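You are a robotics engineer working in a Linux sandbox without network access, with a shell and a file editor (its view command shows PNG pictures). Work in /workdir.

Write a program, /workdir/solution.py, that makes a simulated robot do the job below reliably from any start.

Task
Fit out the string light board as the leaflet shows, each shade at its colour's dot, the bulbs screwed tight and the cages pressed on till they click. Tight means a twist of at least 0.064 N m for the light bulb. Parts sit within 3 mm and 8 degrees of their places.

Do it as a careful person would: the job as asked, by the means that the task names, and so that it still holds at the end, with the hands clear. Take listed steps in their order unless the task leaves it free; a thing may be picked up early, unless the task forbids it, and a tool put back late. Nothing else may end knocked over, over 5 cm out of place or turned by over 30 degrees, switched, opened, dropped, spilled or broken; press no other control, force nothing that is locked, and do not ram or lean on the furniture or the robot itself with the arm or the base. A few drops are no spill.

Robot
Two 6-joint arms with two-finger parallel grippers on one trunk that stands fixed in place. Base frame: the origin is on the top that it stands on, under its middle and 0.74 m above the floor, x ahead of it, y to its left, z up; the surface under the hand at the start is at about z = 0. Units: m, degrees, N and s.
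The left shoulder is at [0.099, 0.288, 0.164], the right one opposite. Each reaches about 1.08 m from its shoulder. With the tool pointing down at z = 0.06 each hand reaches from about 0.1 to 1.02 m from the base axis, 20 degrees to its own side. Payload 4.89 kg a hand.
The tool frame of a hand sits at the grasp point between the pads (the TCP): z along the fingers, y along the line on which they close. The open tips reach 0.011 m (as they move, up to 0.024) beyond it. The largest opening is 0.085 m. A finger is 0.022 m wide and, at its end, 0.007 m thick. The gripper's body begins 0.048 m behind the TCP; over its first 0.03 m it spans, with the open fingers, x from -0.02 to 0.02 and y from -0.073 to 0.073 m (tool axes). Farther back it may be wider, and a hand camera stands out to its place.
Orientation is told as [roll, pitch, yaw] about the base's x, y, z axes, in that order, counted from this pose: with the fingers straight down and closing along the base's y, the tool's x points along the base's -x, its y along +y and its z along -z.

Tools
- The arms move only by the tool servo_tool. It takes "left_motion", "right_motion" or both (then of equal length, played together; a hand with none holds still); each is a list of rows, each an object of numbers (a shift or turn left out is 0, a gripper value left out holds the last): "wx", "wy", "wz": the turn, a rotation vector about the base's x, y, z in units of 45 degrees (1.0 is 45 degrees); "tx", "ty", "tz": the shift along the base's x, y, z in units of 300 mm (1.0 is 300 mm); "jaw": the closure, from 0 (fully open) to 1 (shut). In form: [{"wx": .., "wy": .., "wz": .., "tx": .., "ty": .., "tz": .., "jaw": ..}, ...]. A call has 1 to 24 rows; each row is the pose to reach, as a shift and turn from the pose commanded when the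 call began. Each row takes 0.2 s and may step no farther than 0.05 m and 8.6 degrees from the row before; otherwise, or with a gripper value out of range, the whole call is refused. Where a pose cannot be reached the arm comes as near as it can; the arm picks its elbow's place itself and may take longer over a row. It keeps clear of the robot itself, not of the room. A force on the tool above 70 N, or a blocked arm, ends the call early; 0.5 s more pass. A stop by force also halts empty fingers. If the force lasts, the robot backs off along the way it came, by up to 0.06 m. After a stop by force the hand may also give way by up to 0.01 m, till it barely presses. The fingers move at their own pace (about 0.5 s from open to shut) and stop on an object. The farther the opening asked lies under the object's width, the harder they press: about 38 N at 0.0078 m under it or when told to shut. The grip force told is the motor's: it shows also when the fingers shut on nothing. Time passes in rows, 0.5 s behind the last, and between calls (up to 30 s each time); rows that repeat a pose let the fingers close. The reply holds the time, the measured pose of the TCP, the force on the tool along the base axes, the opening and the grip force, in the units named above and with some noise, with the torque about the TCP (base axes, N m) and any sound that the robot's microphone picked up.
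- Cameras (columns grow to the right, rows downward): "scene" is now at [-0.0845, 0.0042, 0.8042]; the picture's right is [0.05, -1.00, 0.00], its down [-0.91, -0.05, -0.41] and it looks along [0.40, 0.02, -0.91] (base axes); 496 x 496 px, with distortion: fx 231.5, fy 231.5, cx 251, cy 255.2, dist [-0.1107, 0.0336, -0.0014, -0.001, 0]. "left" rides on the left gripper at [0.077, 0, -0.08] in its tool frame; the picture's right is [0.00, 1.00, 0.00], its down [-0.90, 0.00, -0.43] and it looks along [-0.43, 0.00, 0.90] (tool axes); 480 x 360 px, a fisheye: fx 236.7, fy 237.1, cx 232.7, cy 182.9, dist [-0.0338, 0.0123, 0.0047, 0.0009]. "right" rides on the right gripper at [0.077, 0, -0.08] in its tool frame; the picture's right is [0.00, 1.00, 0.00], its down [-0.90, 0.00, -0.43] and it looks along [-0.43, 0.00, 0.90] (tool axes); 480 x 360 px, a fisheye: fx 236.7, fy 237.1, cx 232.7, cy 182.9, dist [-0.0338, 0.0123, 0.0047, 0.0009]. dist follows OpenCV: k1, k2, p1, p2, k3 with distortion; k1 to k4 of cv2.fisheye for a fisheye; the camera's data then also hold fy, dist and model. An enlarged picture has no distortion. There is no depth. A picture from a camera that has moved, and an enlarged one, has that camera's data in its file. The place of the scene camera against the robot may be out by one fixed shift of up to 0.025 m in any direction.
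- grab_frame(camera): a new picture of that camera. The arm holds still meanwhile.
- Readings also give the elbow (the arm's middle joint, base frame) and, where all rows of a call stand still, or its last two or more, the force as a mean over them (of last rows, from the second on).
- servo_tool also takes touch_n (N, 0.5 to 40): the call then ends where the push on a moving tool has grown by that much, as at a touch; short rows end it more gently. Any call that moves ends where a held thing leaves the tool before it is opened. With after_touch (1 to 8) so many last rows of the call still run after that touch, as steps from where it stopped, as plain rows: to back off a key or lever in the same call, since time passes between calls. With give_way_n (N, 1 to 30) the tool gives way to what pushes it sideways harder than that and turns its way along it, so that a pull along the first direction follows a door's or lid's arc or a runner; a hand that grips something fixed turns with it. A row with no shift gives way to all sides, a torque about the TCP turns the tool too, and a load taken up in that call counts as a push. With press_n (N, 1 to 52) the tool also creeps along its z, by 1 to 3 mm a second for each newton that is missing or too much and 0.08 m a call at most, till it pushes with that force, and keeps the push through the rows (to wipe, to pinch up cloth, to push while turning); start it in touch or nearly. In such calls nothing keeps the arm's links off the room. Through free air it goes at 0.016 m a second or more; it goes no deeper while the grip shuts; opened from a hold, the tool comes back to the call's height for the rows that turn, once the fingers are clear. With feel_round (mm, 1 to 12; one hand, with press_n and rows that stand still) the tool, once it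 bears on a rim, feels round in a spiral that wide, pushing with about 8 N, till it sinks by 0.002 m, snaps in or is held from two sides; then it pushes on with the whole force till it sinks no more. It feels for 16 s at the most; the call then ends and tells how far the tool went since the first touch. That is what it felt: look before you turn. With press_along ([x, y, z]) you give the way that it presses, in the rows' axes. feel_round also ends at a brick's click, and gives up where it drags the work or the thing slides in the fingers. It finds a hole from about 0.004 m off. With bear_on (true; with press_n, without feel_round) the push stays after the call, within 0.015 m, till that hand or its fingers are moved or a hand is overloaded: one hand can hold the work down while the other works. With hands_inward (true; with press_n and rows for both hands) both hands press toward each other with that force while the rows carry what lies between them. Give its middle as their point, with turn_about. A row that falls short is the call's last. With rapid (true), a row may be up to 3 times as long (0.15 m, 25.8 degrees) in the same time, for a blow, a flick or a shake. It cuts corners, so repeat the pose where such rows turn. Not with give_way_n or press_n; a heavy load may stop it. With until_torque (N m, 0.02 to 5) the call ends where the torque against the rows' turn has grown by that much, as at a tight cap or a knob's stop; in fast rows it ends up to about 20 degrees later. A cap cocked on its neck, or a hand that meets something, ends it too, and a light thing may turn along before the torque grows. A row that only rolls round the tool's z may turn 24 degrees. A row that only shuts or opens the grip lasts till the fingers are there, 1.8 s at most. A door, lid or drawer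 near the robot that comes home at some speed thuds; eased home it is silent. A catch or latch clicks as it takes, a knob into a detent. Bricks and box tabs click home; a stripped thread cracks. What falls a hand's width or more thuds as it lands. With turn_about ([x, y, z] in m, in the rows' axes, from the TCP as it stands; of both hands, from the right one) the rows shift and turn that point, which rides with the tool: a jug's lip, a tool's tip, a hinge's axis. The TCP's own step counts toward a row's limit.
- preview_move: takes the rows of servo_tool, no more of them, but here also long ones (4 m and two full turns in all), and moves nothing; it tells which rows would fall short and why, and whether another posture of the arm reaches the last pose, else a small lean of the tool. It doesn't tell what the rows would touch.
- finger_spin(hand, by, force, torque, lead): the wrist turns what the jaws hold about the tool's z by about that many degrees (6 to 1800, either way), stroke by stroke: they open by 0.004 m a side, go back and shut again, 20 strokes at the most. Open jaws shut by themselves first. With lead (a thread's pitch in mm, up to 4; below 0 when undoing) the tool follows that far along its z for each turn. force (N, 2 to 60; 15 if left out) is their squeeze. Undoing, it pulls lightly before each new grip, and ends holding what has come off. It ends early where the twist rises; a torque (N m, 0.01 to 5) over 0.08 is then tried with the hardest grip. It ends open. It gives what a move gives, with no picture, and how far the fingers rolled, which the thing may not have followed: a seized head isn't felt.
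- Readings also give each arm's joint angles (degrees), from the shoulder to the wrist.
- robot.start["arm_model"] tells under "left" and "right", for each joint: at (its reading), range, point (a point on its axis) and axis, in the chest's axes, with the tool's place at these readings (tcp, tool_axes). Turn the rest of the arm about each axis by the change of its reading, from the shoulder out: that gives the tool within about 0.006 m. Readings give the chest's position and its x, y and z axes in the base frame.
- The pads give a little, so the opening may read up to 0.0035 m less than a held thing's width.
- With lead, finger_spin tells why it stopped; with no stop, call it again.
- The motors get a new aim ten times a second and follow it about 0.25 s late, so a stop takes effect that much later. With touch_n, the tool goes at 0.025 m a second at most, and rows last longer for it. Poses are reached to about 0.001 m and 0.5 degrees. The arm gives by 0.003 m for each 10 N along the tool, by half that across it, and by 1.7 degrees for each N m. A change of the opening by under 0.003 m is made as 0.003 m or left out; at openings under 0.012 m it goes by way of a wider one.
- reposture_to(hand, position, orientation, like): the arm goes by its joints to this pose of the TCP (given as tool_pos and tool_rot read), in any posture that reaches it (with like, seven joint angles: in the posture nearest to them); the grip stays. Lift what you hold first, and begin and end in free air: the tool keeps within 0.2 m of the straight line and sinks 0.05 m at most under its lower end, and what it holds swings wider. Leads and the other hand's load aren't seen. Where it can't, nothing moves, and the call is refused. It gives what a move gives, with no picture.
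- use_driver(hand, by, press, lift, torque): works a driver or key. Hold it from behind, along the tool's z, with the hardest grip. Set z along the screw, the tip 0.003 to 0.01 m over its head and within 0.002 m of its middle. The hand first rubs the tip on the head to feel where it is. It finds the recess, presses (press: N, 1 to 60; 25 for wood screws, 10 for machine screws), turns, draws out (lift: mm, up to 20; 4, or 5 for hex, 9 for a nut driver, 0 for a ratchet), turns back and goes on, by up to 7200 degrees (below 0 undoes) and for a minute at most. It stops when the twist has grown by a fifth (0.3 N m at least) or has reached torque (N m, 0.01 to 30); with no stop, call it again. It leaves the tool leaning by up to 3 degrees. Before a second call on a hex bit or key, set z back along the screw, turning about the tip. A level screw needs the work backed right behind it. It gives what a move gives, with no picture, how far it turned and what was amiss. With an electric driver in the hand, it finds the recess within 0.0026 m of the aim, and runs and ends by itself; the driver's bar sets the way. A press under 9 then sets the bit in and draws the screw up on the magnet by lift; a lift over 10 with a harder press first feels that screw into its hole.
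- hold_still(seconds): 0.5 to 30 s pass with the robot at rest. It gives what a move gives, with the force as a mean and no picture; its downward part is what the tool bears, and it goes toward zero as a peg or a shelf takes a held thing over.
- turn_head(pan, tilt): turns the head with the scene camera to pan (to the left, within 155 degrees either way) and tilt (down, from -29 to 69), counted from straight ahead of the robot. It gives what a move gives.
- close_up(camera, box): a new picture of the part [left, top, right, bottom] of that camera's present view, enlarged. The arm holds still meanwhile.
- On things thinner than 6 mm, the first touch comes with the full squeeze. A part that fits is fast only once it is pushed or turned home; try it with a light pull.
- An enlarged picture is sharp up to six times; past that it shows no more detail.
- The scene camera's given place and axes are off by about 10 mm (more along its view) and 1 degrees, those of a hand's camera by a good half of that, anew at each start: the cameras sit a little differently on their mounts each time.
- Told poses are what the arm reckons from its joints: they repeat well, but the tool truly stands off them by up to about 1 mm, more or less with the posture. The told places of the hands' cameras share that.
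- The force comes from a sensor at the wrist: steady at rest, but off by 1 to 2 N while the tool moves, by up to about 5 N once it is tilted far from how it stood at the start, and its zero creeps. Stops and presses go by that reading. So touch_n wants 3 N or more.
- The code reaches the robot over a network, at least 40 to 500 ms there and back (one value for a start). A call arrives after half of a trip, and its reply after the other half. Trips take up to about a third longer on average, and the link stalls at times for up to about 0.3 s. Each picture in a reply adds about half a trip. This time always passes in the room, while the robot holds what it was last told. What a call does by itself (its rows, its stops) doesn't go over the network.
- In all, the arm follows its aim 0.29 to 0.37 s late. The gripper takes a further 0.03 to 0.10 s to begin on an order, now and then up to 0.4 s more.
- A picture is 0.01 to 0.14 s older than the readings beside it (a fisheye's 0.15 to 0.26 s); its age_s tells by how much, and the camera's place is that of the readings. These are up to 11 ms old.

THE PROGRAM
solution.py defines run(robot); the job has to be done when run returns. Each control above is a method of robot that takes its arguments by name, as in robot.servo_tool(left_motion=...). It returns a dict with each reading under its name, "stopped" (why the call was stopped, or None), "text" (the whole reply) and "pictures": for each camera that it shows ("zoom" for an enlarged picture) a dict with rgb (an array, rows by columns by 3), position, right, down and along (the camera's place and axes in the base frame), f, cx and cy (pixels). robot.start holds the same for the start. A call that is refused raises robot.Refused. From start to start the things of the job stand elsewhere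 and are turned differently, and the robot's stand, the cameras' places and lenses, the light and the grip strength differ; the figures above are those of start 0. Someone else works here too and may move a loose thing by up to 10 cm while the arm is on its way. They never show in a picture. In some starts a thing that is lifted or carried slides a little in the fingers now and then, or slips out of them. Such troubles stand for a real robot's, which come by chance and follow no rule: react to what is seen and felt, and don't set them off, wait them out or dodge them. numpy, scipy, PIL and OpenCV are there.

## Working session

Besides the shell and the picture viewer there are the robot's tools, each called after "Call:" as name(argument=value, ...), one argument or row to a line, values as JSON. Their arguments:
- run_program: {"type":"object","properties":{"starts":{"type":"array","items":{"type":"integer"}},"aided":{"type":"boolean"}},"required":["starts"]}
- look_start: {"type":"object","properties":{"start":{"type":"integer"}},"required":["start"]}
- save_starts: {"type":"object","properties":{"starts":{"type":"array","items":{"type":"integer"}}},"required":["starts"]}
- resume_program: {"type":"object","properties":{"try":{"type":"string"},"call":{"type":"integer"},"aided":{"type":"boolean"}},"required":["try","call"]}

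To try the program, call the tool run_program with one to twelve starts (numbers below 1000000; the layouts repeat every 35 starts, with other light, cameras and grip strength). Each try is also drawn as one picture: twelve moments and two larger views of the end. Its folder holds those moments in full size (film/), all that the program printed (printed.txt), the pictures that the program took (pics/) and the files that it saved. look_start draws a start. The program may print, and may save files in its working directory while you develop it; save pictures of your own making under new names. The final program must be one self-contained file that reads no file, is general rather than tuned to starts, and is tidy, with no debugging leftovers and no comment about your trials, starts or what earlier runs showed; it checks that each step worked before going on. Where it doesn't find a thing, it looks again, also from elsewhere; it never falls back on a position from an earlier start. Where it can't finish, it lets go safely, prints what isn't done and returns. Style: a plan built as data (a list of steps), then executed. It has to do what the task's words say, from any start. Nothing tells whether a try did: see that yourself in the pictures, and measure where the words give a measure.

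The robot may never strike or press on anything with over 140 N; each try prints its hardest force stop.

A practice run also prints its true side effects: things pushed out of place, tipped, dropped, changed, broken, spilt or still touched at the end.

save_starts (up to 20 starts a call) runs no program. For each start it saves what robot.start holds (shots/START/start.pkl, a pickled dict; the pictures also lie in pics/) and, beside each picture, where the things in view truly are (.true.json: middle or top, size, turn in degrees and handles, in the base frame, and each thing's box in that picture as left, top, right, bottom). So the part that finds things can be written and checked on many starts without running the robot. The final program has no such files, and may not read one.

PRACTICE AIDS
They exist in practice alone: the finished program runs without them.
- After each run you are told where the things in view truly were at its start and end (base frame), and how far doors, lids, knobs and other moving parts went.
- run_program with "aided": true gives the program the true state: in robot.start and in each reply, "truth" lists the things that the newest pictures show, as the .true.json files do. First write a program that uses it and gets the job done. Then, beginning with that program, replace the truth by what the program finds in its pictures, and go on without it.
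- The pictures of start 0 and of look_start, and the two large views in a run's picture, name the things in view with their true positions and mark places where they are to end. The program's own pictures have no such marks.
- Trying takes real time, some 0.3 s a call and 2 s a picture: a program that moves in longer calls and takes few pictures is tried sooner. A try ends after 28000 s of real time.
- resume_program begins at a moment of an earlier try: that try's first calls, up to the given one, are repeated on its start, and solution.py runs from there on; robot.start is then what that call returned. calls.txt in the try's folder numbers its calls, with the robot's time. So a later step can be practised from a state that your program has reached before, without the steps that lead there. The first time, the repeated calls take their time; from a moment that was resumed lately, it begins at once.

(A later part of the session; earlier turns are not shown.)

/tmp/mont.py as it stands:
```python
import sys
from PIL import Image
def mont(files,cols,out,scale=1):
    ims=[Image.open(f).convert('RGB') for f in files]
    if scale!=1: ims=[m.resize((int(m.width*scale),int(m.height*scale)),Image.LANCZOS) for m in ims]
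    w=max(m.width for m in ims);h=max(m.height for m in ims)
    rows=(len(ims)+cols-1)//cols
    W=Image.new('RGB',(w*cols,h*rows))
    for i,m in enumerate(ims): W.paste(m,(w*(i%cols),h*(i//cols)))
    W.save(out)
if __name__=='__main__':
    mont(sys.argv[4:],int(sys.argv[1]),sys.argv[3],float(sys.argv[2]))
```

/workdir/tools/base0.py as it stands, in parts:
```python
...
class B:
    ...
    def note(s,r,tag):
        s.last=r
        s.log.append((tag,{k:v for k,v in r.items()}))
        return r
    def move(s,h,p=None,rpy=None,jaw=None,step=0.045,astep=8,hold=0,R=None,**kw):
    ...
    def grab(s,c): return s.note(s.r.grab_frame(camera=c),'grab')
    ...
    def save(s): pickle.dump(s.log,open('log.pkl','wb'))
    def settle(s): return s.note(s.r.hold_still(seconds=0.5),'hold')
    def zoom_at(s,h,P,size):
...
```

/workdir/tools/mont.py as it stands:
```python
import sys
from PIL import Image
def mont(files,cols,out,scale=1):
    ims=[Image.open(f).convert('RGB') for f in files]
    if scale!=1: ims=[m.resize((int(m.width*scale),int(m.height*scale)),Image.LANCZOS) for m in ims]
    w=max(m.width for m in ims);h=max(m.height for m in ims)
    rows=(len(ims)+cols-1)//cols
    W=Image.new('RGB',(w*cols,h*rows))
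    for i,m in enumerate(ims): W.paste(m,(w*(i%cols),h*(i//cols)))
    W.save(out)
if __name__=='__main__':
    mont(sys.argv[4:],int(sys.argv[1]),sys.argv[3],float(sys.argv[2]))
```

View /tmp/m.png

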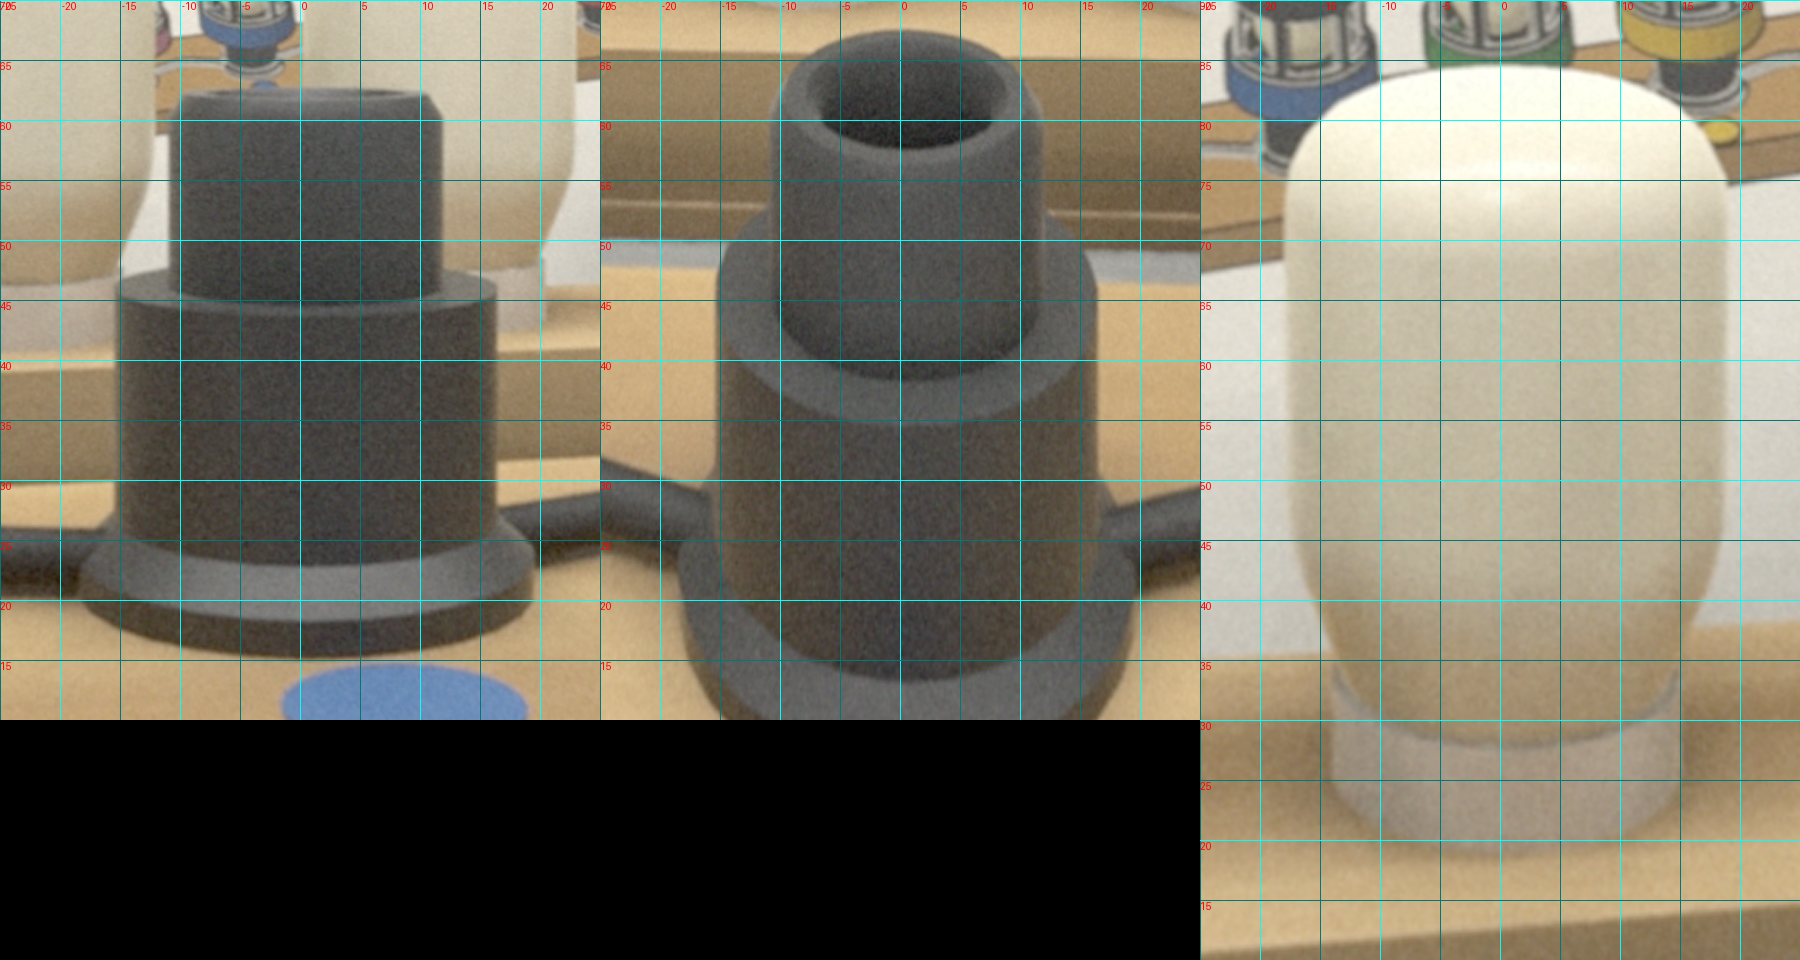

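View /tmp/a.png

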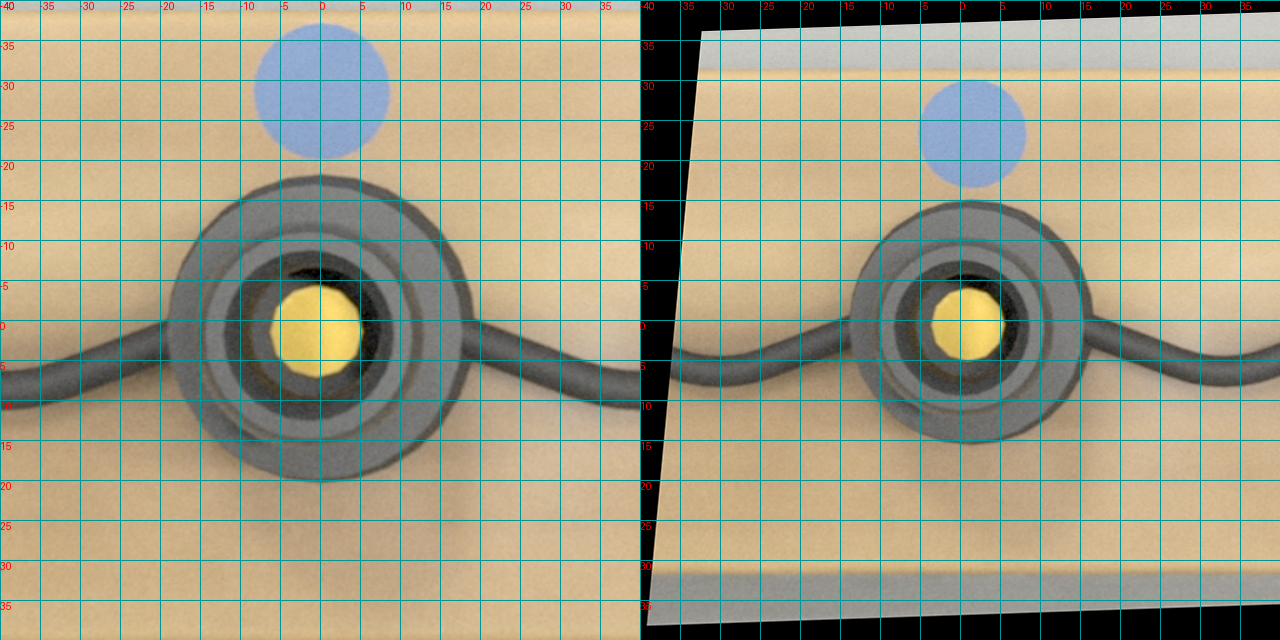

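```bash
cd /workdir; cat tools/base0.py > solution.py; cat >> solution.py <<'E'
import sys
def run(robot):
    sys.stdout=open('log.txt','w')
    try: go(robot)
    finally: sys.stdout.flush()
def go(robot):
    b=B(robot); h='right'
    def T(*n): print('   TRUTH',[(t['name'],t['centre'],t['tilt'],t['yaw']) for t in b.last['truth'] if t['name'] in n])
    def txt(r): print('   TXT',[l for l in r['text'].split('\n') if not any(l.startswith(k) for k in('left','right_j','right_e','chest','head','right joints'))])
    a=np.radians(-91.24); u=np.array([np.cos(a),np.sin(a),0]); n=np.array([-u[1],u[0],0])
    S=np.array([0.338-0.0298,0.057+0.0139,0])+0.078*u+0.030*n
    Z=np.array([0,0,1.])
    b.move('left',[0.529,0.418,0.36]); b.move('left',[0.5,0.55,0.4])
    b.move(h,[0.4,-0.1,0.3]); b.move(h,[0.24,-0.14,0.06])
    for j in (0,0.2,0.3,0.4,0.5,0.6,0.8,1):
        b.move(h,[0.24,-0.14,0.03],jaw=j,hold=3); b.move(h,[0.24,-0.14,0.0],touch_n=4,step=0.005); b.settle(); txt(b.last)
    b.move(h,[0.24,-0.14,0.06],jaw=0.4)
    # ring
    P=np.array([0.233,0.1015,0])
    b.move(h,P+0.06*Z); b.move(h,P+0.0245*Z,step=0.01)
    for j in (0.56,0.6,0.64): b.move(h,jaw=j,hold=3); b.zoom_at(h,P+0.004*Z,0.08)
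    b.move(h,P+0.11*Z); b.move(h,S+0.1*Z); b.settle(); b.zoom_at(h,S+0.06*Z,0.09)
    b.move(h,S+0.06*Z,touch_n=5,step=0.005); b.settle(); b.zoom_at(h,S+0.05*Z,0.09); T('sealing ring')
    b.move(h,jaw=0.4,hold=3); b.move(h,S+0.11*Z,jaw=0.4); b.settle(); b.zoom_at(h,S+0.05*Z,0.09); T('sealing ring')
    # shade
    P=np.array([0.218,-0.0535,0])
    b.move(h,P+0.11*Z,jaw=0.1); b.move(h,P+0.023*Z,step=0.015); b.move(h,jaw=0.38,hold=3); b.zoom_at(h,P+0.009*Z,0.09)
    b.move(h,P+0.11*Z); b.move(h,S+0.1*Z); b.settle(); b.zoom_at(h,S+0.08*Z,0.1)
    b.move(h,S+0.065*Z,touch_n=5,step=0.005); b.settle(); b.zoom_at(h,S+0.06*Z,0.09); T('blue shade')
    b.move(h,jaw=0.2,hold=3); b.move(h,S+0.13*Z); b.settle(); b.zoom_at(h,S+0.06*Z,0.09); T('blue shade')
    # bulb
    P=np.array([0.4365,0.0325,0])
    b.move(h,S+0.15*Z,jaw=0.35); b.move(h,P+0.15*Z,[0,0,0]); b.move(h,P+0.12*Z,[0,0,90]);  b.settle(); b.zoom_at(h,P+0.06*Z,0.1)
    b.move(h,P+0.066*Z,step=0.015); b.move(h,jaw=0.61,hold=3); b.zoom_at(h,P+0.05*Z,0.1)
    b.move(h,P+0.16*Z,step=0.02); b.move(h,S+0.16*Z,[0,0,0]); b.move(h,S+0.13*Z); b.settle(); b.zoom_at(h,S+0.09*Z,0.11); b.grab(h); T('light bulb')
    b.move(h,S+0.095*Z,touch_n=5,step=0.005); b.settle(); b.zoom_at(h,S+0.08*Z,0.11); T('light bulb')
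    for i in range(3):
        r=b.note(robot.finger_spin(hand=h,by=720,force=20,torque=0.075,lead=2.8),'spin'); txt(r); b.zoom_at(h,S+0.08*Z,0.11); T('light bulb')
    b.save()
E
```

```text
(no output)
```

Call:
run_program(
  starts=[0],
  aided=true,
)

```text
start 0: the program ran to its end; ended at 203 s after 86 calls; force stops 1, the hardest at 70 N; side effects: none; picture: runs/007_start0/film.png
truly, at the start (base frame, m): light board middle [0.338, 0.057, 0.031], turned -91.0 degrees; sealing ring middle [0.199, 0.174, 0.004], turned -112.0 degrees; red shade middle [0.198, -0.208, 0.009], turned -7.0 degrees; sealing ring middle [0.103, 0.125, 0.004], turned 17.0 degrees; yellow shade middle [0.142, 0.256, 0.009], turned 106.0 degrees; sealing ring middle [0.233, 0.102, 0.004], turned -74.0 degrees; green shade middle [0.203, 0.369, 0.009], turned 36.0 degrees; sealing ring middle [0.103, 0.061, 0.004], turned -142.0 degrees; blue shade middle [0.218, -0.053, 0.009], turned 46.0 degrees; sealing ring middle [0.14, -0.003, 0.004], turned -78.0 degrees; pink shade middle [0.292, 0.47, 0.009], turned -51.0 degrees; light bulb middle [0.441, 0.149, 0.044], turned -92.0 degrees; bulb cage middle [0.315, 0.335, 0.038], turned -90.0 degrees; light bulb middle [0.439, 0.091, 0.044], turned -92.0 degrees; bulb cage middle [0.457, 0.383, 0.025], turned 37.0 degrees; light bulb middle [0.437, 0.033, 0.044], turned -92.0 degrees
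truly, at the end (base frame, m): light board middle [0.337, 0.055, 0.031], turned -92.0 degrees; sealing ring middle [0.199, 0.174, 0.004], turned -112.0 degrees; red shade middle [0.198, -0.208, 0.009], turned -7.0 degrees; sealing ring middle [0.103, 0.125, 0.004], turned 17.0 degrees; yellow shade middle [0.142, 0.256, 0.009], turned 106.0 degrees; sealing ring middle [0.216, 0.138, 0.004], turned 113.0 degrees; green shade middle [0.203, 0.369, 0.009], turned 36.0 degrees; sealing ring middle [0.103, 0.061, 0.004], turned -142.0 degrees; blue shade middle [0.335, -0.009, 0.054], turned 44.0 degrees; sealing ring middle [0.14, -0.003, 0.004], turned -78.0 degrees; pink shade middle [0.292, 0.47, 0.009], turned -51.0 degrees; light bulb middle [0.441, 0.149, 0.044], turned -92.0 degrees; bulb cage middle [0.315, 0.335, 0.038], turned -90.0 degrees; light bulb middle [0.439, 0.091, 0.044], turned -92.0 degrees; bulb cage middle [0.457, 0.383, 0.025], turned 37.0 degrees; light bulb middle [0.335, -0.009, 0.08], turned -174.0 degrees
```

```bash
cd /workdir; d=$(ls -d runs/*|tail -1); cat $d/log.txt | cut -c1-700 | grep -v '^zoom' | grep -v -E '^(left|chest|head|right_)';  python3 tools/mont.py 5 0.8 /tmp/m.png $(ls $d/pics/*png | tail -n +4)
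```

```text
move left [0.529 0.418 0.36 ] -> [0.5288, 0.4179, 0.3594] [0.1, 0.0, -0.1] F [-0.1, -0.1, -0.3] T [0.01, -0.02, 0.0] w 0.0851 0.0 stop None [] t 1.3
move left [0.5  0.55 0.4 ] -> [0.4996, 0.5506, 0.4002] [-0.1, 0.1, -0.1] F [0.3, -0.4, -0.3] T [0.06, 0.0, 0.02] w 0.0851 0.2 stop None [] t 2.8
move right [ 0.4 -0.1  0.3] -> [0.3995, -0.0997, 0.2996] [0.0, -0.3, -0.1] F [-0.2, -0.1, 0.2] T [0.01, -0.01, 0.01] w 0.0851 0.1 stop None [] t 4.3
move right [ 0.24 -0.14  0.06] -> [0.2401, -0.1403, 0.0595] [0.0, -0.1, -0.1] F [0.0, 0.2, 0.3] T [-0.05, 0.0, -0.01] w 0.0851 0.1 stop None [] t 6.4
move right [ 0.24 -0.14  0.03] -> [0.2401, -0.1397, 0.0297] [0.1, -0.1, 0.0] F [0.1, -0.3, 0.8] T [0.03, 0.04, 0.0] w 0.0851 0.0 stop None [] t 8.0
move right [ 0.24 -0.14  0.  ] -> [0.2404, -0.1394, 0.0109] [0.0, 0.0, -0.1] F [-0.4, 0.8, 2.2] T [-0.09, -0.04, 0.02] w 0.0851 0.4 stop stopped in row 6 (right hand): the force on the tool changed by as much as was asked; the commanded pose now lies on the row's line, as far along as the tool got [] t 9.8
t: 9.8
right joints allow a turn about the tool's z of: [140.0, -200.0]
stopped in row 6 (right hand): the force on the tool changed by as much as was asked; the commanded pose now lies on the row's line, as far along as the tool got
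   TXT ['t: 10.9', 'right_tool_pos: [0.2404, -0.1395, 0.0109]', 'right_tool_rot: [0.0, 0.0, 0.0]', 'right_wrist_force: [-0.6, 0.2, 1.4]', 'right_mean force: [-0.59, 0.36, 1.86]', 'right_wrist_torque: [-0.02, -0.04, 0.02]', 'right_grip_width: 0.0851', 'right_gripper_force: 0.5']
move right [ 0.24 -0.14  0.03] -> [0.2392, -0.1406, 0.0296] [0.0, 0.0, 0.0] F [-0.4, 0.1, 0.3] T [0.0, -0.03, -0.01] w 0.0679 0.0 stop None [] t 12.4
move right [ 0.24 -0.14  0.  ] -> [0.2395, -0.1402, 0.0166] [0.0, 0.0, 0.0] F [-0.4, 0.2, 2.9] T [0.02, -0.02, -0.01] w 0.0683 0.2 stop stopped in row 5 (right hand): the force on the tool changed by as much as was asked; the commanded pose now lies on the row's line, as far along as the tool got [] t 14.0
t: 14.0
right joints allow a turn about the tool's z of: [140.0, -200.0]
stopped in row 5 (right hand): the force on the tool changed by as much as was asked; the commanded pose now lies on the row's line, as far along as the tool got
   TXT ['t: 15.2', 'right_tool_pos: [0.2395, -0.1402, 0.0166]', 'right_tool_rot: [0.0, 0.0, 0.0]', 'right_wrist_force: [-0.2, 0.1, 1.9]', 'right_mean force: [-0.1, 0.26, 1.97]', 'right_wrist_torque: [0.04, -0.07, -0.02]', 'right_grip_width: 0.0683', 'right_gripper_force: 0.2']
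move right [ 0.24 -0.14  0.03] -> [0.2404, -0.1405, 0.03] [0.0, 0.0, 0.0] F [-0.1, -0.2, 0.0] T [0.03, 0.0, 0.0] w 0.0584 0.0 stop None [] t 16.7
move right [ 0.24 -0.14  0.  ] -> [0.2404, -0.14, 0.0193] [0.0, 0.0, 0.0] F [-0.4, 0.3, 1.9] T [0.0, -0.04, 0.02] w 0.0584 0.1 stop stopped in row 4 (right hand): the force on the tool changed by as much as was asked; the commanded pose now lies on the row's line, as far along as the tool got [] t 18.2
t: 18.2
right joints allow a turn about the tool's z of: [140.0, -200.0]
stopped in row 4 (right hand): the force on the tool changed by as much as was asked; the commanded pose now lies on the row's line, as far along as the tool got
   TXT ['t: 19.3', 'right_tool_pos: [0.2404, -0.1401, 0.0193]', 'right_tool_rot: [0.0, 0.0, 0.0]', 'right_wrist_force: [-0.1, 0.5, 1.4]', 'right_mean force: [-0.17, 0.51, 1.32]', 'right_wrist_torque: [-0.02, -0.04, 0.0]', 'right_grip_width: 0.0584', 'right_gripper_force: 0.1']
move right [ 0.24 -0.14  0.03] -> [0.2399, -0.1401, 0.0299] [0.0, 0.0, 0.0] F [0.0, 0.6, -0.3] T [-0.07, 0.02, -0.03] w 0.0508 0.1 stop None [] t 20.8
move right [ 0.24 -0.14  0.  ] -> [0.2401, -0.1399, 0.0208] [0.0, 0.0, 0.0] F [-0.4, 0.6, 2.4] T [-0.06, -0.07, 0.02] w 0.0508 0.0 stop stopped in row 4 (right hand): the force on the tool changed by as much as was asked; the commanded pose now lies on the row's line, as far along as the tool got [] t 22.2
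t: 22.2
right joints allow a turn about the tool's z of: [140.0, -200.0]
stopped in row 4 (right hand): the force on the tool changed by as much as was asked; the commanded pose now lies on the row's line, as far along as the tool got
   TXT ['t: 23.4', 'right_tool_pos: [0.24, -0.1399, 0.0208]', 'right_tool_rot: [0.0, 0.0, 0.0]', 'right_wrist_force: [-0.4, 0.1, 1.6]', 'right_mean force: [-0.16, 0.31, 1.72]', 'right_wrist_torque: [0.02, -0.11, -0.01]', 'right_grip_width: 0.0508', 'right_gripper_force: 0.3']
move right [ 0.24 -0.14  0.03] -> [0.24, -0.1407, 0.03] [0.0, 0.0, 0.0] F [-0.2, -0.1, 0.5] T [0.02, -0.03, -0.02] w 0.0423 0.0 stop None [] t 24.9
move right [ 0.24 -0.14  0.  ] -> [0.2398, -0.14, 0.0221] [0.0, 0.0, 0.0] F [-1.1, -0.3, 2.7] T [0.02, -0.08, 0.01] w 0.0427 0.1 stop stopped in row 4 (right hand): the force on the tool changed by as much as was asked; the commanded pose now lies on the row's line, as far along as the tool got [] t 26.2
t: 26.2
right joints allow a turn about the tool's z of: [140.0, -200.0]
stopped in row 4 (right hand): the force on the tool changed by as much as was asked; the commanded pose now lies on the row's line, as far along as the tool got
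   TXT ['t: 27.4', 'right_tool_pos: [0.2398, -0.14, 0.0221]', 'right_tool_rot: [0.0, 0.0, 0.0]', 'right_wrist_force: [-0.6, -0.4, 0.9]', 'right_mean force: [-0.58, -0.23, 1.44]', 'right_wrist_torque: [0.03, -0.07, 0.0]', 'right_grip_width: 0.0427', 'right_gripper_force: 0.1']
move right [ 0.24 -0.14  0.03] -> [0.2398, -0.1398, 0.0297] [0.0, 0.0, 0.0] F [-0.1, 0.7, 0.1] T [-0.1, 0.01, -0.01] w 0.0329 0.1 stop None [] t 28.9
move right [ 0.24 -0.14  0.  ] -> [0.2405, -0.14, 0.0232] [0.0, 0.0, 0.0] F [0.5, 0.4, 0.6] T [-0.04, 0.04, -0.01] w 0.0329 0.0 stop stopped in row 4 (right hand): the force on the tool changed by as much as was asked; the commanded pose now lies on the row's line, as far along as the tool got [] t 30.2
t: 30.2
right joints allow a turn about the tool's z of: [140.0, -200.0]
stopped in row 4 (right hand): the force on the tool changed by as much as was asked; the commanded pose now lies on the row's line, as far along as the tool got
   TXT ['t: 31.3', 'right_tool_pos: [0.2405, -0.14, 0.0232]', 'right_tool_rot: [0.0, 0.0, 0.0]', 'right_wrist_force: [0.2, 0.2, 0.7]', 'right_mean force: [0.24, 0.39, 1.02]', 'right_wrist_torque: [-0.03, 0.03, -0.01]', 'right_grip_width: 0.0329', 'right_gripper_force: 0.2']
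move right [ 0.24 -0.14  0.03] -> [0.2393, -0.1408, 0.03] [0.0, 0.0, 0.0] F [0.2, -0.1, 0.0] T [0.02, 0.01, -0.03] w 0.0168 0.0 stop None [] t 32.8
move right [ 0.24 -0.14  0.  ] -> [0.2395, -0.1401, 0.0241] [0.0, 0.0, 0.0] F [0.1, 0.2, 1.4] T [-0.02, -0.01, 0.03] w 0.0168 0.1 stop stopped in row 3 (right hand): the force on the tool changed by as much as was asked; the commanded pose now lies on the row's line, as far along as the tool got [] t 34.3
t: 34.3
right joints allow a turn about the tool's z of: [140.0, -200.0]
stopped in row 3 (right hand): the force on the tool changed by as much as was asked; the commanded pose now lies on the row's line, as far along as the tool got
   TXT ['t: 35.5', 'right_tool_pos: [0.2395, -0.1402, 0.0241]', 'right_tool_rot: [0.0, 0.0, 0.0]', 'right_wrist_force: [0.3, 0.4, 1.5]', 'right_mean force: [0.32, 0.4, 1.57]', 'right_wrist_torque: [-0.04, 0.02, 0.02]', 'right_grip_width: 0.0168', 'right_gripper_force: 0.0']
move right [ 0.24 -0.14  0.03] -> [0.2396, -0.1402, 0.0297] [0.0, 0.0, 0.0] F [-0.2, -0.1, -0.1] T [0.03, -0.03, -0.02] w 0.0 30.1 stop None [] t 37.0
move right [ 0.24 -0.14  0.  ] -> [0.2397, -0.1399, 0.0237] [-0.1, 0.1, 0.0] F [-0.2, 0.4, 0.5] T [-0.04, -0.01, -0.01] w 0.0 29.9 stop stopped in row 3 (right hand): the force on the tool passed its limit at 70 N (the readings are from after the stop); the commanded pose is now the measured one [] t 38.3
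t: 38.3
right joints allow a turn about the tool's z of: [140.0, -200.0]
stops so far: 1, the hardest at 70 N
stopped in row 3 (right hand): the force on the tool passed its limit at 70 N (the readings are from after the stop); the commanded pose is now the measured one
   TXT ['t: 39.4', 'right_tool_pos: [0.2397, -0.14, 0.0237]', 'right_tool_rot: [0.0, 0.0, 0.0]', 'right_wrist_force: [-0.3, 0.3, 1.4]', 'right_mean force: [-0.03, 0.3, 1.48]', 'right_wrist_torque: [-0.07, 0.01, 0.01]', 'right_grip_width: 0.0', 'right_gripper_force: 30.6', 'stops so far: 1, the hardest at 70 N']
move right [ 0.24 -0.14  0.06] -> [0.2394, -0.1401, 0.0602] [0.0, 0.0, -0.1] F [-0.5, -0.1, 0.6] T [0.02, -0.07, -0.02] w 0.0511 0.1 stop None [] t 40.9
move right [0.233  0.1015 0.06  ] -> [0.2326, 0.102, 0.0601] [-0.3, 0.0, -0.1] F [-0.3, 0.2, 0.5] T [0.01, -0.03, -0.02] w 0.0511 0.1 stop None [] t 42.8
move right [0.233  0.1015 0.0245] -> [0.233, 0.1014, 0.0244] [0.0, 0.0, -0.1] F [-0.5, 0.6, 1.0] T [-0.09, -0.06, 0.02] w 0.0511 0.0 stop None [] t 44.3
move right [0.233  0.1015 0.0245] -> [0.2331, 0.1014, 0.0245] [0.0, 0.0, -0.1] F [-0.7, 0.5, 1.2] T [-0.08, -0.1, 0.01] w 0.0371 0.0 stop None [] t 46.0
move right [0.233  0.1015 0.0245] -> [0.2331, 0.1014, 0.0246] [0.0, 0.0, -0.1] F [-0.4, 0.8, 0.8] T [-0.12, -0.05, 0.01] w 0.0343 0.4 stop None [] t 47.7
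move right [0.233  0.1015 0.0245] -> [0.2331, 0.1014, 0.0246] [0.0, 0.0, -0.1] F [-0.7, 0.4, 0.8] T [-0.08, -0.09, 0.01] w 0.0308 1.1 stop None [] t 49.6
move right [0.233  0.1015 0.11  ] -> [0.2329, 0.1011, 0.1102] [0.1, 0.0, -0.1] F [-0.2, 0.2, 0.3] T [-0.02, 0.0, -0.01] w 0.0308 1.4 stop None [] t 50.9
move right [ 0.3365 -0.0077  0.1   ] -> [0.3366, -0.0084, 0.1] [0.2, 0.1, -0.1] F [0.0, -0.2, 0.5] T [0.02, 0.03, -0.03] w 0.0304 0.0 stop None [] t 52.4
move right [ 0.3365 -0.0077  0.06  ] -> [0.3366, -0.0077, 0.0678] [0.0, 0.0, -0.1] F [0.5, 0.4, 1.3] T [0.01, 0.03, 0.0] w 0.0304 0.4 stop stopped in row 9 (right hand): the force on the tool changed by as much as was asked; the commanded pose now lies on the row's line, as far along as the tool got [] t 56.2
t: 56.2
right joints allow a turn about the tool's z of: [130.0, -210.0]
stops so far: 1, the hardest at 70 N
stopped in row 9 (right hand): the force on the tool changed by as much as was asked; the commanded pose now lies on the row's line, as far along as the tool got
   TRUTH [('sealing ring', [0.199, 0.174, 0.004], 0, -112.0), ('sealing ring', [0.103, 0.125, 0.004], 0, 17.0), ('sealing ring', [0.216, 0.138, 0.004], 180, 113.0), ('sealing ring', [0.103, 0.061, 0.004], 0, -142.0), ('sealing ring', [0.14, -0.003, 0.004], 0, -78.0)]
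move right [ 0.3366 -0.0077  0.0678] -> [0.3366, -0.0077, 0.0679] [0.0, 0.0, -0.1] F [0.3, 0.0, 0.8] T [0.01, 0.03, 0.0] w 0.0511 0.1 stop None [] t 59.4
move right [ 0.3365 -0.0077  0.11  ] -> [0.3362, -0.0079, 0.1109] [0.1, -0.1, 0.0] F [0.1, 0.2, 0.2] T [-0.03, 0.01, 0.0] w 0.0511 0.0 stop None [] t 60.3
   TRUTH [('sealing ring', [0.199, 0.174, 0.004], 0, -112.0), ('sealing ring', [0.103, 0.125, 0.004], 0, 17.0), ('sealing ring', [0.216, 0.138, 0.004], 180, 113.0), ('sealing ring', [0.103, 0.061, 0.004], 0, -142.0), ('sealing ring', [0.14, -0.003, 0.004], 0, -78.0)]
move right [ 0.218  -0.0535  0.11  ] -> [0.2174, -0.0541, 0.1105] [0.1, -0.2, -0.1] F [0.4, 0.8, -0.2] T [-0.1, 0.06, 0.0] w 0.0773 0.0 stop None [] t 62.9
move right [ 0.218  -0.0535  0.023 ] -> [0.2181, -0.0537, 0.0235] [0.0, 0.0, 0.0] F [0.1, -0.2, 0.8] T [0.05, 0.01, 0.0] w 0.0773 0.0 stop None [] t 64.8
move right [ 0.218  -0.0535  0.023 ] -> [0.2181, -0.0536, 0.0237] [0.0, 0.0, 0.0] F [0.1, -0.1, 1.2] T [0.02, -0.01, 0.01] w 0.056 18.0 stop None [] t 66.8
move right [ 0.218  -0.0535  0.11  ] -> [0.218, -0.0541, 0.1105] [0.1, 0.0, -0.1] F [-0.1, 0.9, 0.3] T [-0.11, 0.0, -0.02] w 0.056 18.0 stop None [] t 68.1
move right [ 0.3365 -0.0077  0.1   ] -> [0.3366, -0.0079, 0.1003] [0.0, 0.0, 0.0] F [-0.3, 0.3, 0.8] T [-0.03, -0.03, -0.01] w 0.056 17.4 stop None [] t 69.4
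move right [ 0.3365 -0.0077  0.065 ] -> [0.337, -0.0076, 0.0685] [0.0, 0.0, 0.0] F [-0.5, 0.3, 1.3] T [-0.04, -0.09, -0.01] w 0.056 17.8 stop stopped in row 8 (right hand): the force on the tool changed by as much as was asked; the commanded pose now lies on the row's line, as far along as the tool got [] t 73.3
t: 73.3
right joints allow a turn about the tool's z of: [130.0, -210.0]
stops so far: 1, the hardest at 70 N
stopped in row 8 (right hand): the force on the tool changed by as much as was asked; the commanded pose now lies on the row's line, as far along as the tool got
   TRUTH [('blue shade', [0.336, -0.008, 0.054], 0, 45.0)]
move right [ 0.337  -0.0076  0.0685] -> [0.3369, -0.0076, 0.0684] [0.0, 0.0, 0.0] F [-0.6, 0.2, 0.4] T [-0.01, -0.09, -0.02] w 0.0683 0.1 stop None [] t 76.3
move right [ 0.3365 -0.0077  0.13  ] -> [0.336, -0.0081, 0.1305] [0.1, -0.1, -0.1] F [-0.6, 0.1, 0.4] T [-0.02, -0.06, -0.01] w 0.0683 0.0 stop None [] t 77.4
   TRUTH [('blue shade', [0.336, -0.008, 0.054], 0, 45.0)]
move right [ 0.3365 -0.0077  0.15  ] -> [0.3354, -0.0081, 0.15] [0.0, 0.0, 0.0] F [-0.1, 0.2, 0.2] T [-0.03, 0.0, -0.03] w 0.0556 0.1 stop None [] t 80.4
move right [0.4365 0.0325 0.15  ] -> [0.4364, 0.0322, 0.1502] [-0.1, 0.2, 0.0] F [-0.2, 0.3, 0.2] T [-0.02, -0.04, -0.01] w 0.0556 0.1 stop None [] t 81.7
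move right [0.4365 0.0325 0.12  ] -> [0.4359, 0.0322, 0.1201] [0.2, 0.1, 89.9] F [-0.5, 0.3, 0.9] T [-0.04, -0.08, 0.02] w 0.0556 0.0 stop None [] t 84.9
move right [0.4365 0.0325 0.066 ] -> [0.436, 0.0325, 0.0655] [0.2, 0.1, 89.7] F [-0.8, 0.3, 1.1] T [-0.02, -0.1, 0.0] w 0.0556 0.1 stop None [] t 87.8
move right [0.4365 0.0325 0.066 ] -> [0.4361, 0.0323, 0.0657] [0.2, 0.1, 89.7] F [-0.4, 0.3, 1.4] T [-0.02, -0.06, 0.0] w 0.0371 17.2 stop None [] t 89.7
move right [0.4365 0.0325 0.16  ] -> [0.4357, 0.0318, 0.1605] [0.2, 0.1, 89.7] F [-0.6, 0.7, 0.2] T [-0.1, -0.03, -0.04] w 0.0371 17.0 stop None [] t 91.6
move right [ 0.3365 -0.0077  0.16  ] -> [0.3362, -0.0077, 0.1601] [0.0, 0.0, 0.1] F [0.8, 0.2, 0.7] T [-0.01, 0.12, -0.01] w 0.0371 16.7 stop None [] t 94.7
move right [ 0.3365 -0.0077  0.13  ] -> [0.3355, -0.0077, 0.1299] [0.0, 0.0, 0.2] F [-0.3, 0.3, 0.6] T [-0.04, -0.03, 0.01] w 0.0371 16.8 stop None [] t 95.6
   TRUTH [('light bulb', [0.441, 0.149, 0.044], 0, -92.0), ('light bulb', [0.439, 0.091, 0.044], 0, -92.0), ('light bulb', [0.336, -0.008, 0.108], 1, 178.0)]
move right [ 0.3365 -0.0077  0.095 ] -> [0.3358, -0.0075, 0.1102] [0.3, 0.0, 0.2] F [0.2, 0.7, 2.2] T [-0.02, 0.01, 0.0] w 0.0367 18.8 stop stopped in row 7 (right hand): the force on the tool changed by as much as was asked; the commanded pose now lies on the row's line, as far along as the tool got [] t 99.1
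t: 99.1
right joints allow a turn about the tool's z of: [130.0, -210.0]
stops so far: 1, the hardest at 70 N
stopped in row 7 (right hand): the force on the tool changed by as much as was asked; the commanded pose now lies on the row's line, as far along as the tool got
   TRUTH [('light bulb', [0.441, 0.149, 0.044], 0, -92.0), ('light bulb', [0.439, 0.091, 0.044], 0, -92.0), ('light bulb', [0.336, -0.007, 0.089], 0, 178.0)]
   TXT ['t: 151.9', 'right_tool_pos: [0.3358, -0.0082, 0.105]', 'right_tool_rot: [0.6, -0.7, -0.1]', 'right_wrist_force: [-0.1, 0.2, 0.9]', 'right_mean force: [-0.14, 0.05, 1.08]', 'right_wrist_torque: [-0.04, 0.0, -0.02]', 'right_grip_width: 0.0542', 'right_gripper_force: 0.0', 'stops so far: 1, the hardest at 70 N', 'fingers rolled: 720.0', 'strokes: 6']
   TRUTH [('light bulb', [0.441, 0.149, 0.044], 0, -92.0), ('light bulb', [0.439, 0.091, 0.044], 0, -92.0), ('light bulb', [0.336, -0.008, 0.083], 0, 179.0)]
   TXT ['t: 190.2', 'right_tool_pos: [0.3348, -0.0084, 0.1021]', 'right_tool_rot: [-0.5, -1.1, 65.7]', 'right_wrist_force: [0.1, 0.1, 0.2]', 'right_mean force: [-0.05, 0.01, 0.13]', 'right_wrist_torque: [-0.02, 0.04, -0.01]', 'right_grip_width: 0.0539', 'right_gripper_force: 0.0', 'stops so far: 1, the hardest at 70 N', 'fingers rolled: 340.0', 'strokes: 5', 'stopped: the twist at the wrist rose to the torque asked for']
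   TRUTH [('light bulb', [0.441, 0.149, 0.044], 0, -92.0), ('light bulb', [0.439, 0.091, 0.044], 0, -92.0), ('light bulb', [0.335, -0.008, 0.08], 0, -170.0)]
   TXT ['t: 202.3', 'right_tool_pos: [0.3348, -0.0086, 0.1025]', 'right_tool_rot: [-0.4, -1.3, 63.8]', 'right_wrist_force: [0.6, 0.5, 0.5]', 'right_mean force: [0.74, 0.48, 0.55]', 'right_wrist_torque: [-0.07, 0.09, -0.03]', 'right_grip_width: 0.0542', 'right_gripper_force: 0.0', 'stops so far: 1, the hardest at 70 N', 'fingers rolled: 1.0', 'strokes: 2', 'stopped: the twist at the wrist rose to the torque asked for']
   TRUTH [('light bulb', [0.441, 0.149, 0.044], 0, -92.0), ('light bulb', [0.439, 0.091, 0.044], 0, -92.0), ('light bulb', [0.335, -0.009, 0.08], 0, -174.0)]
```

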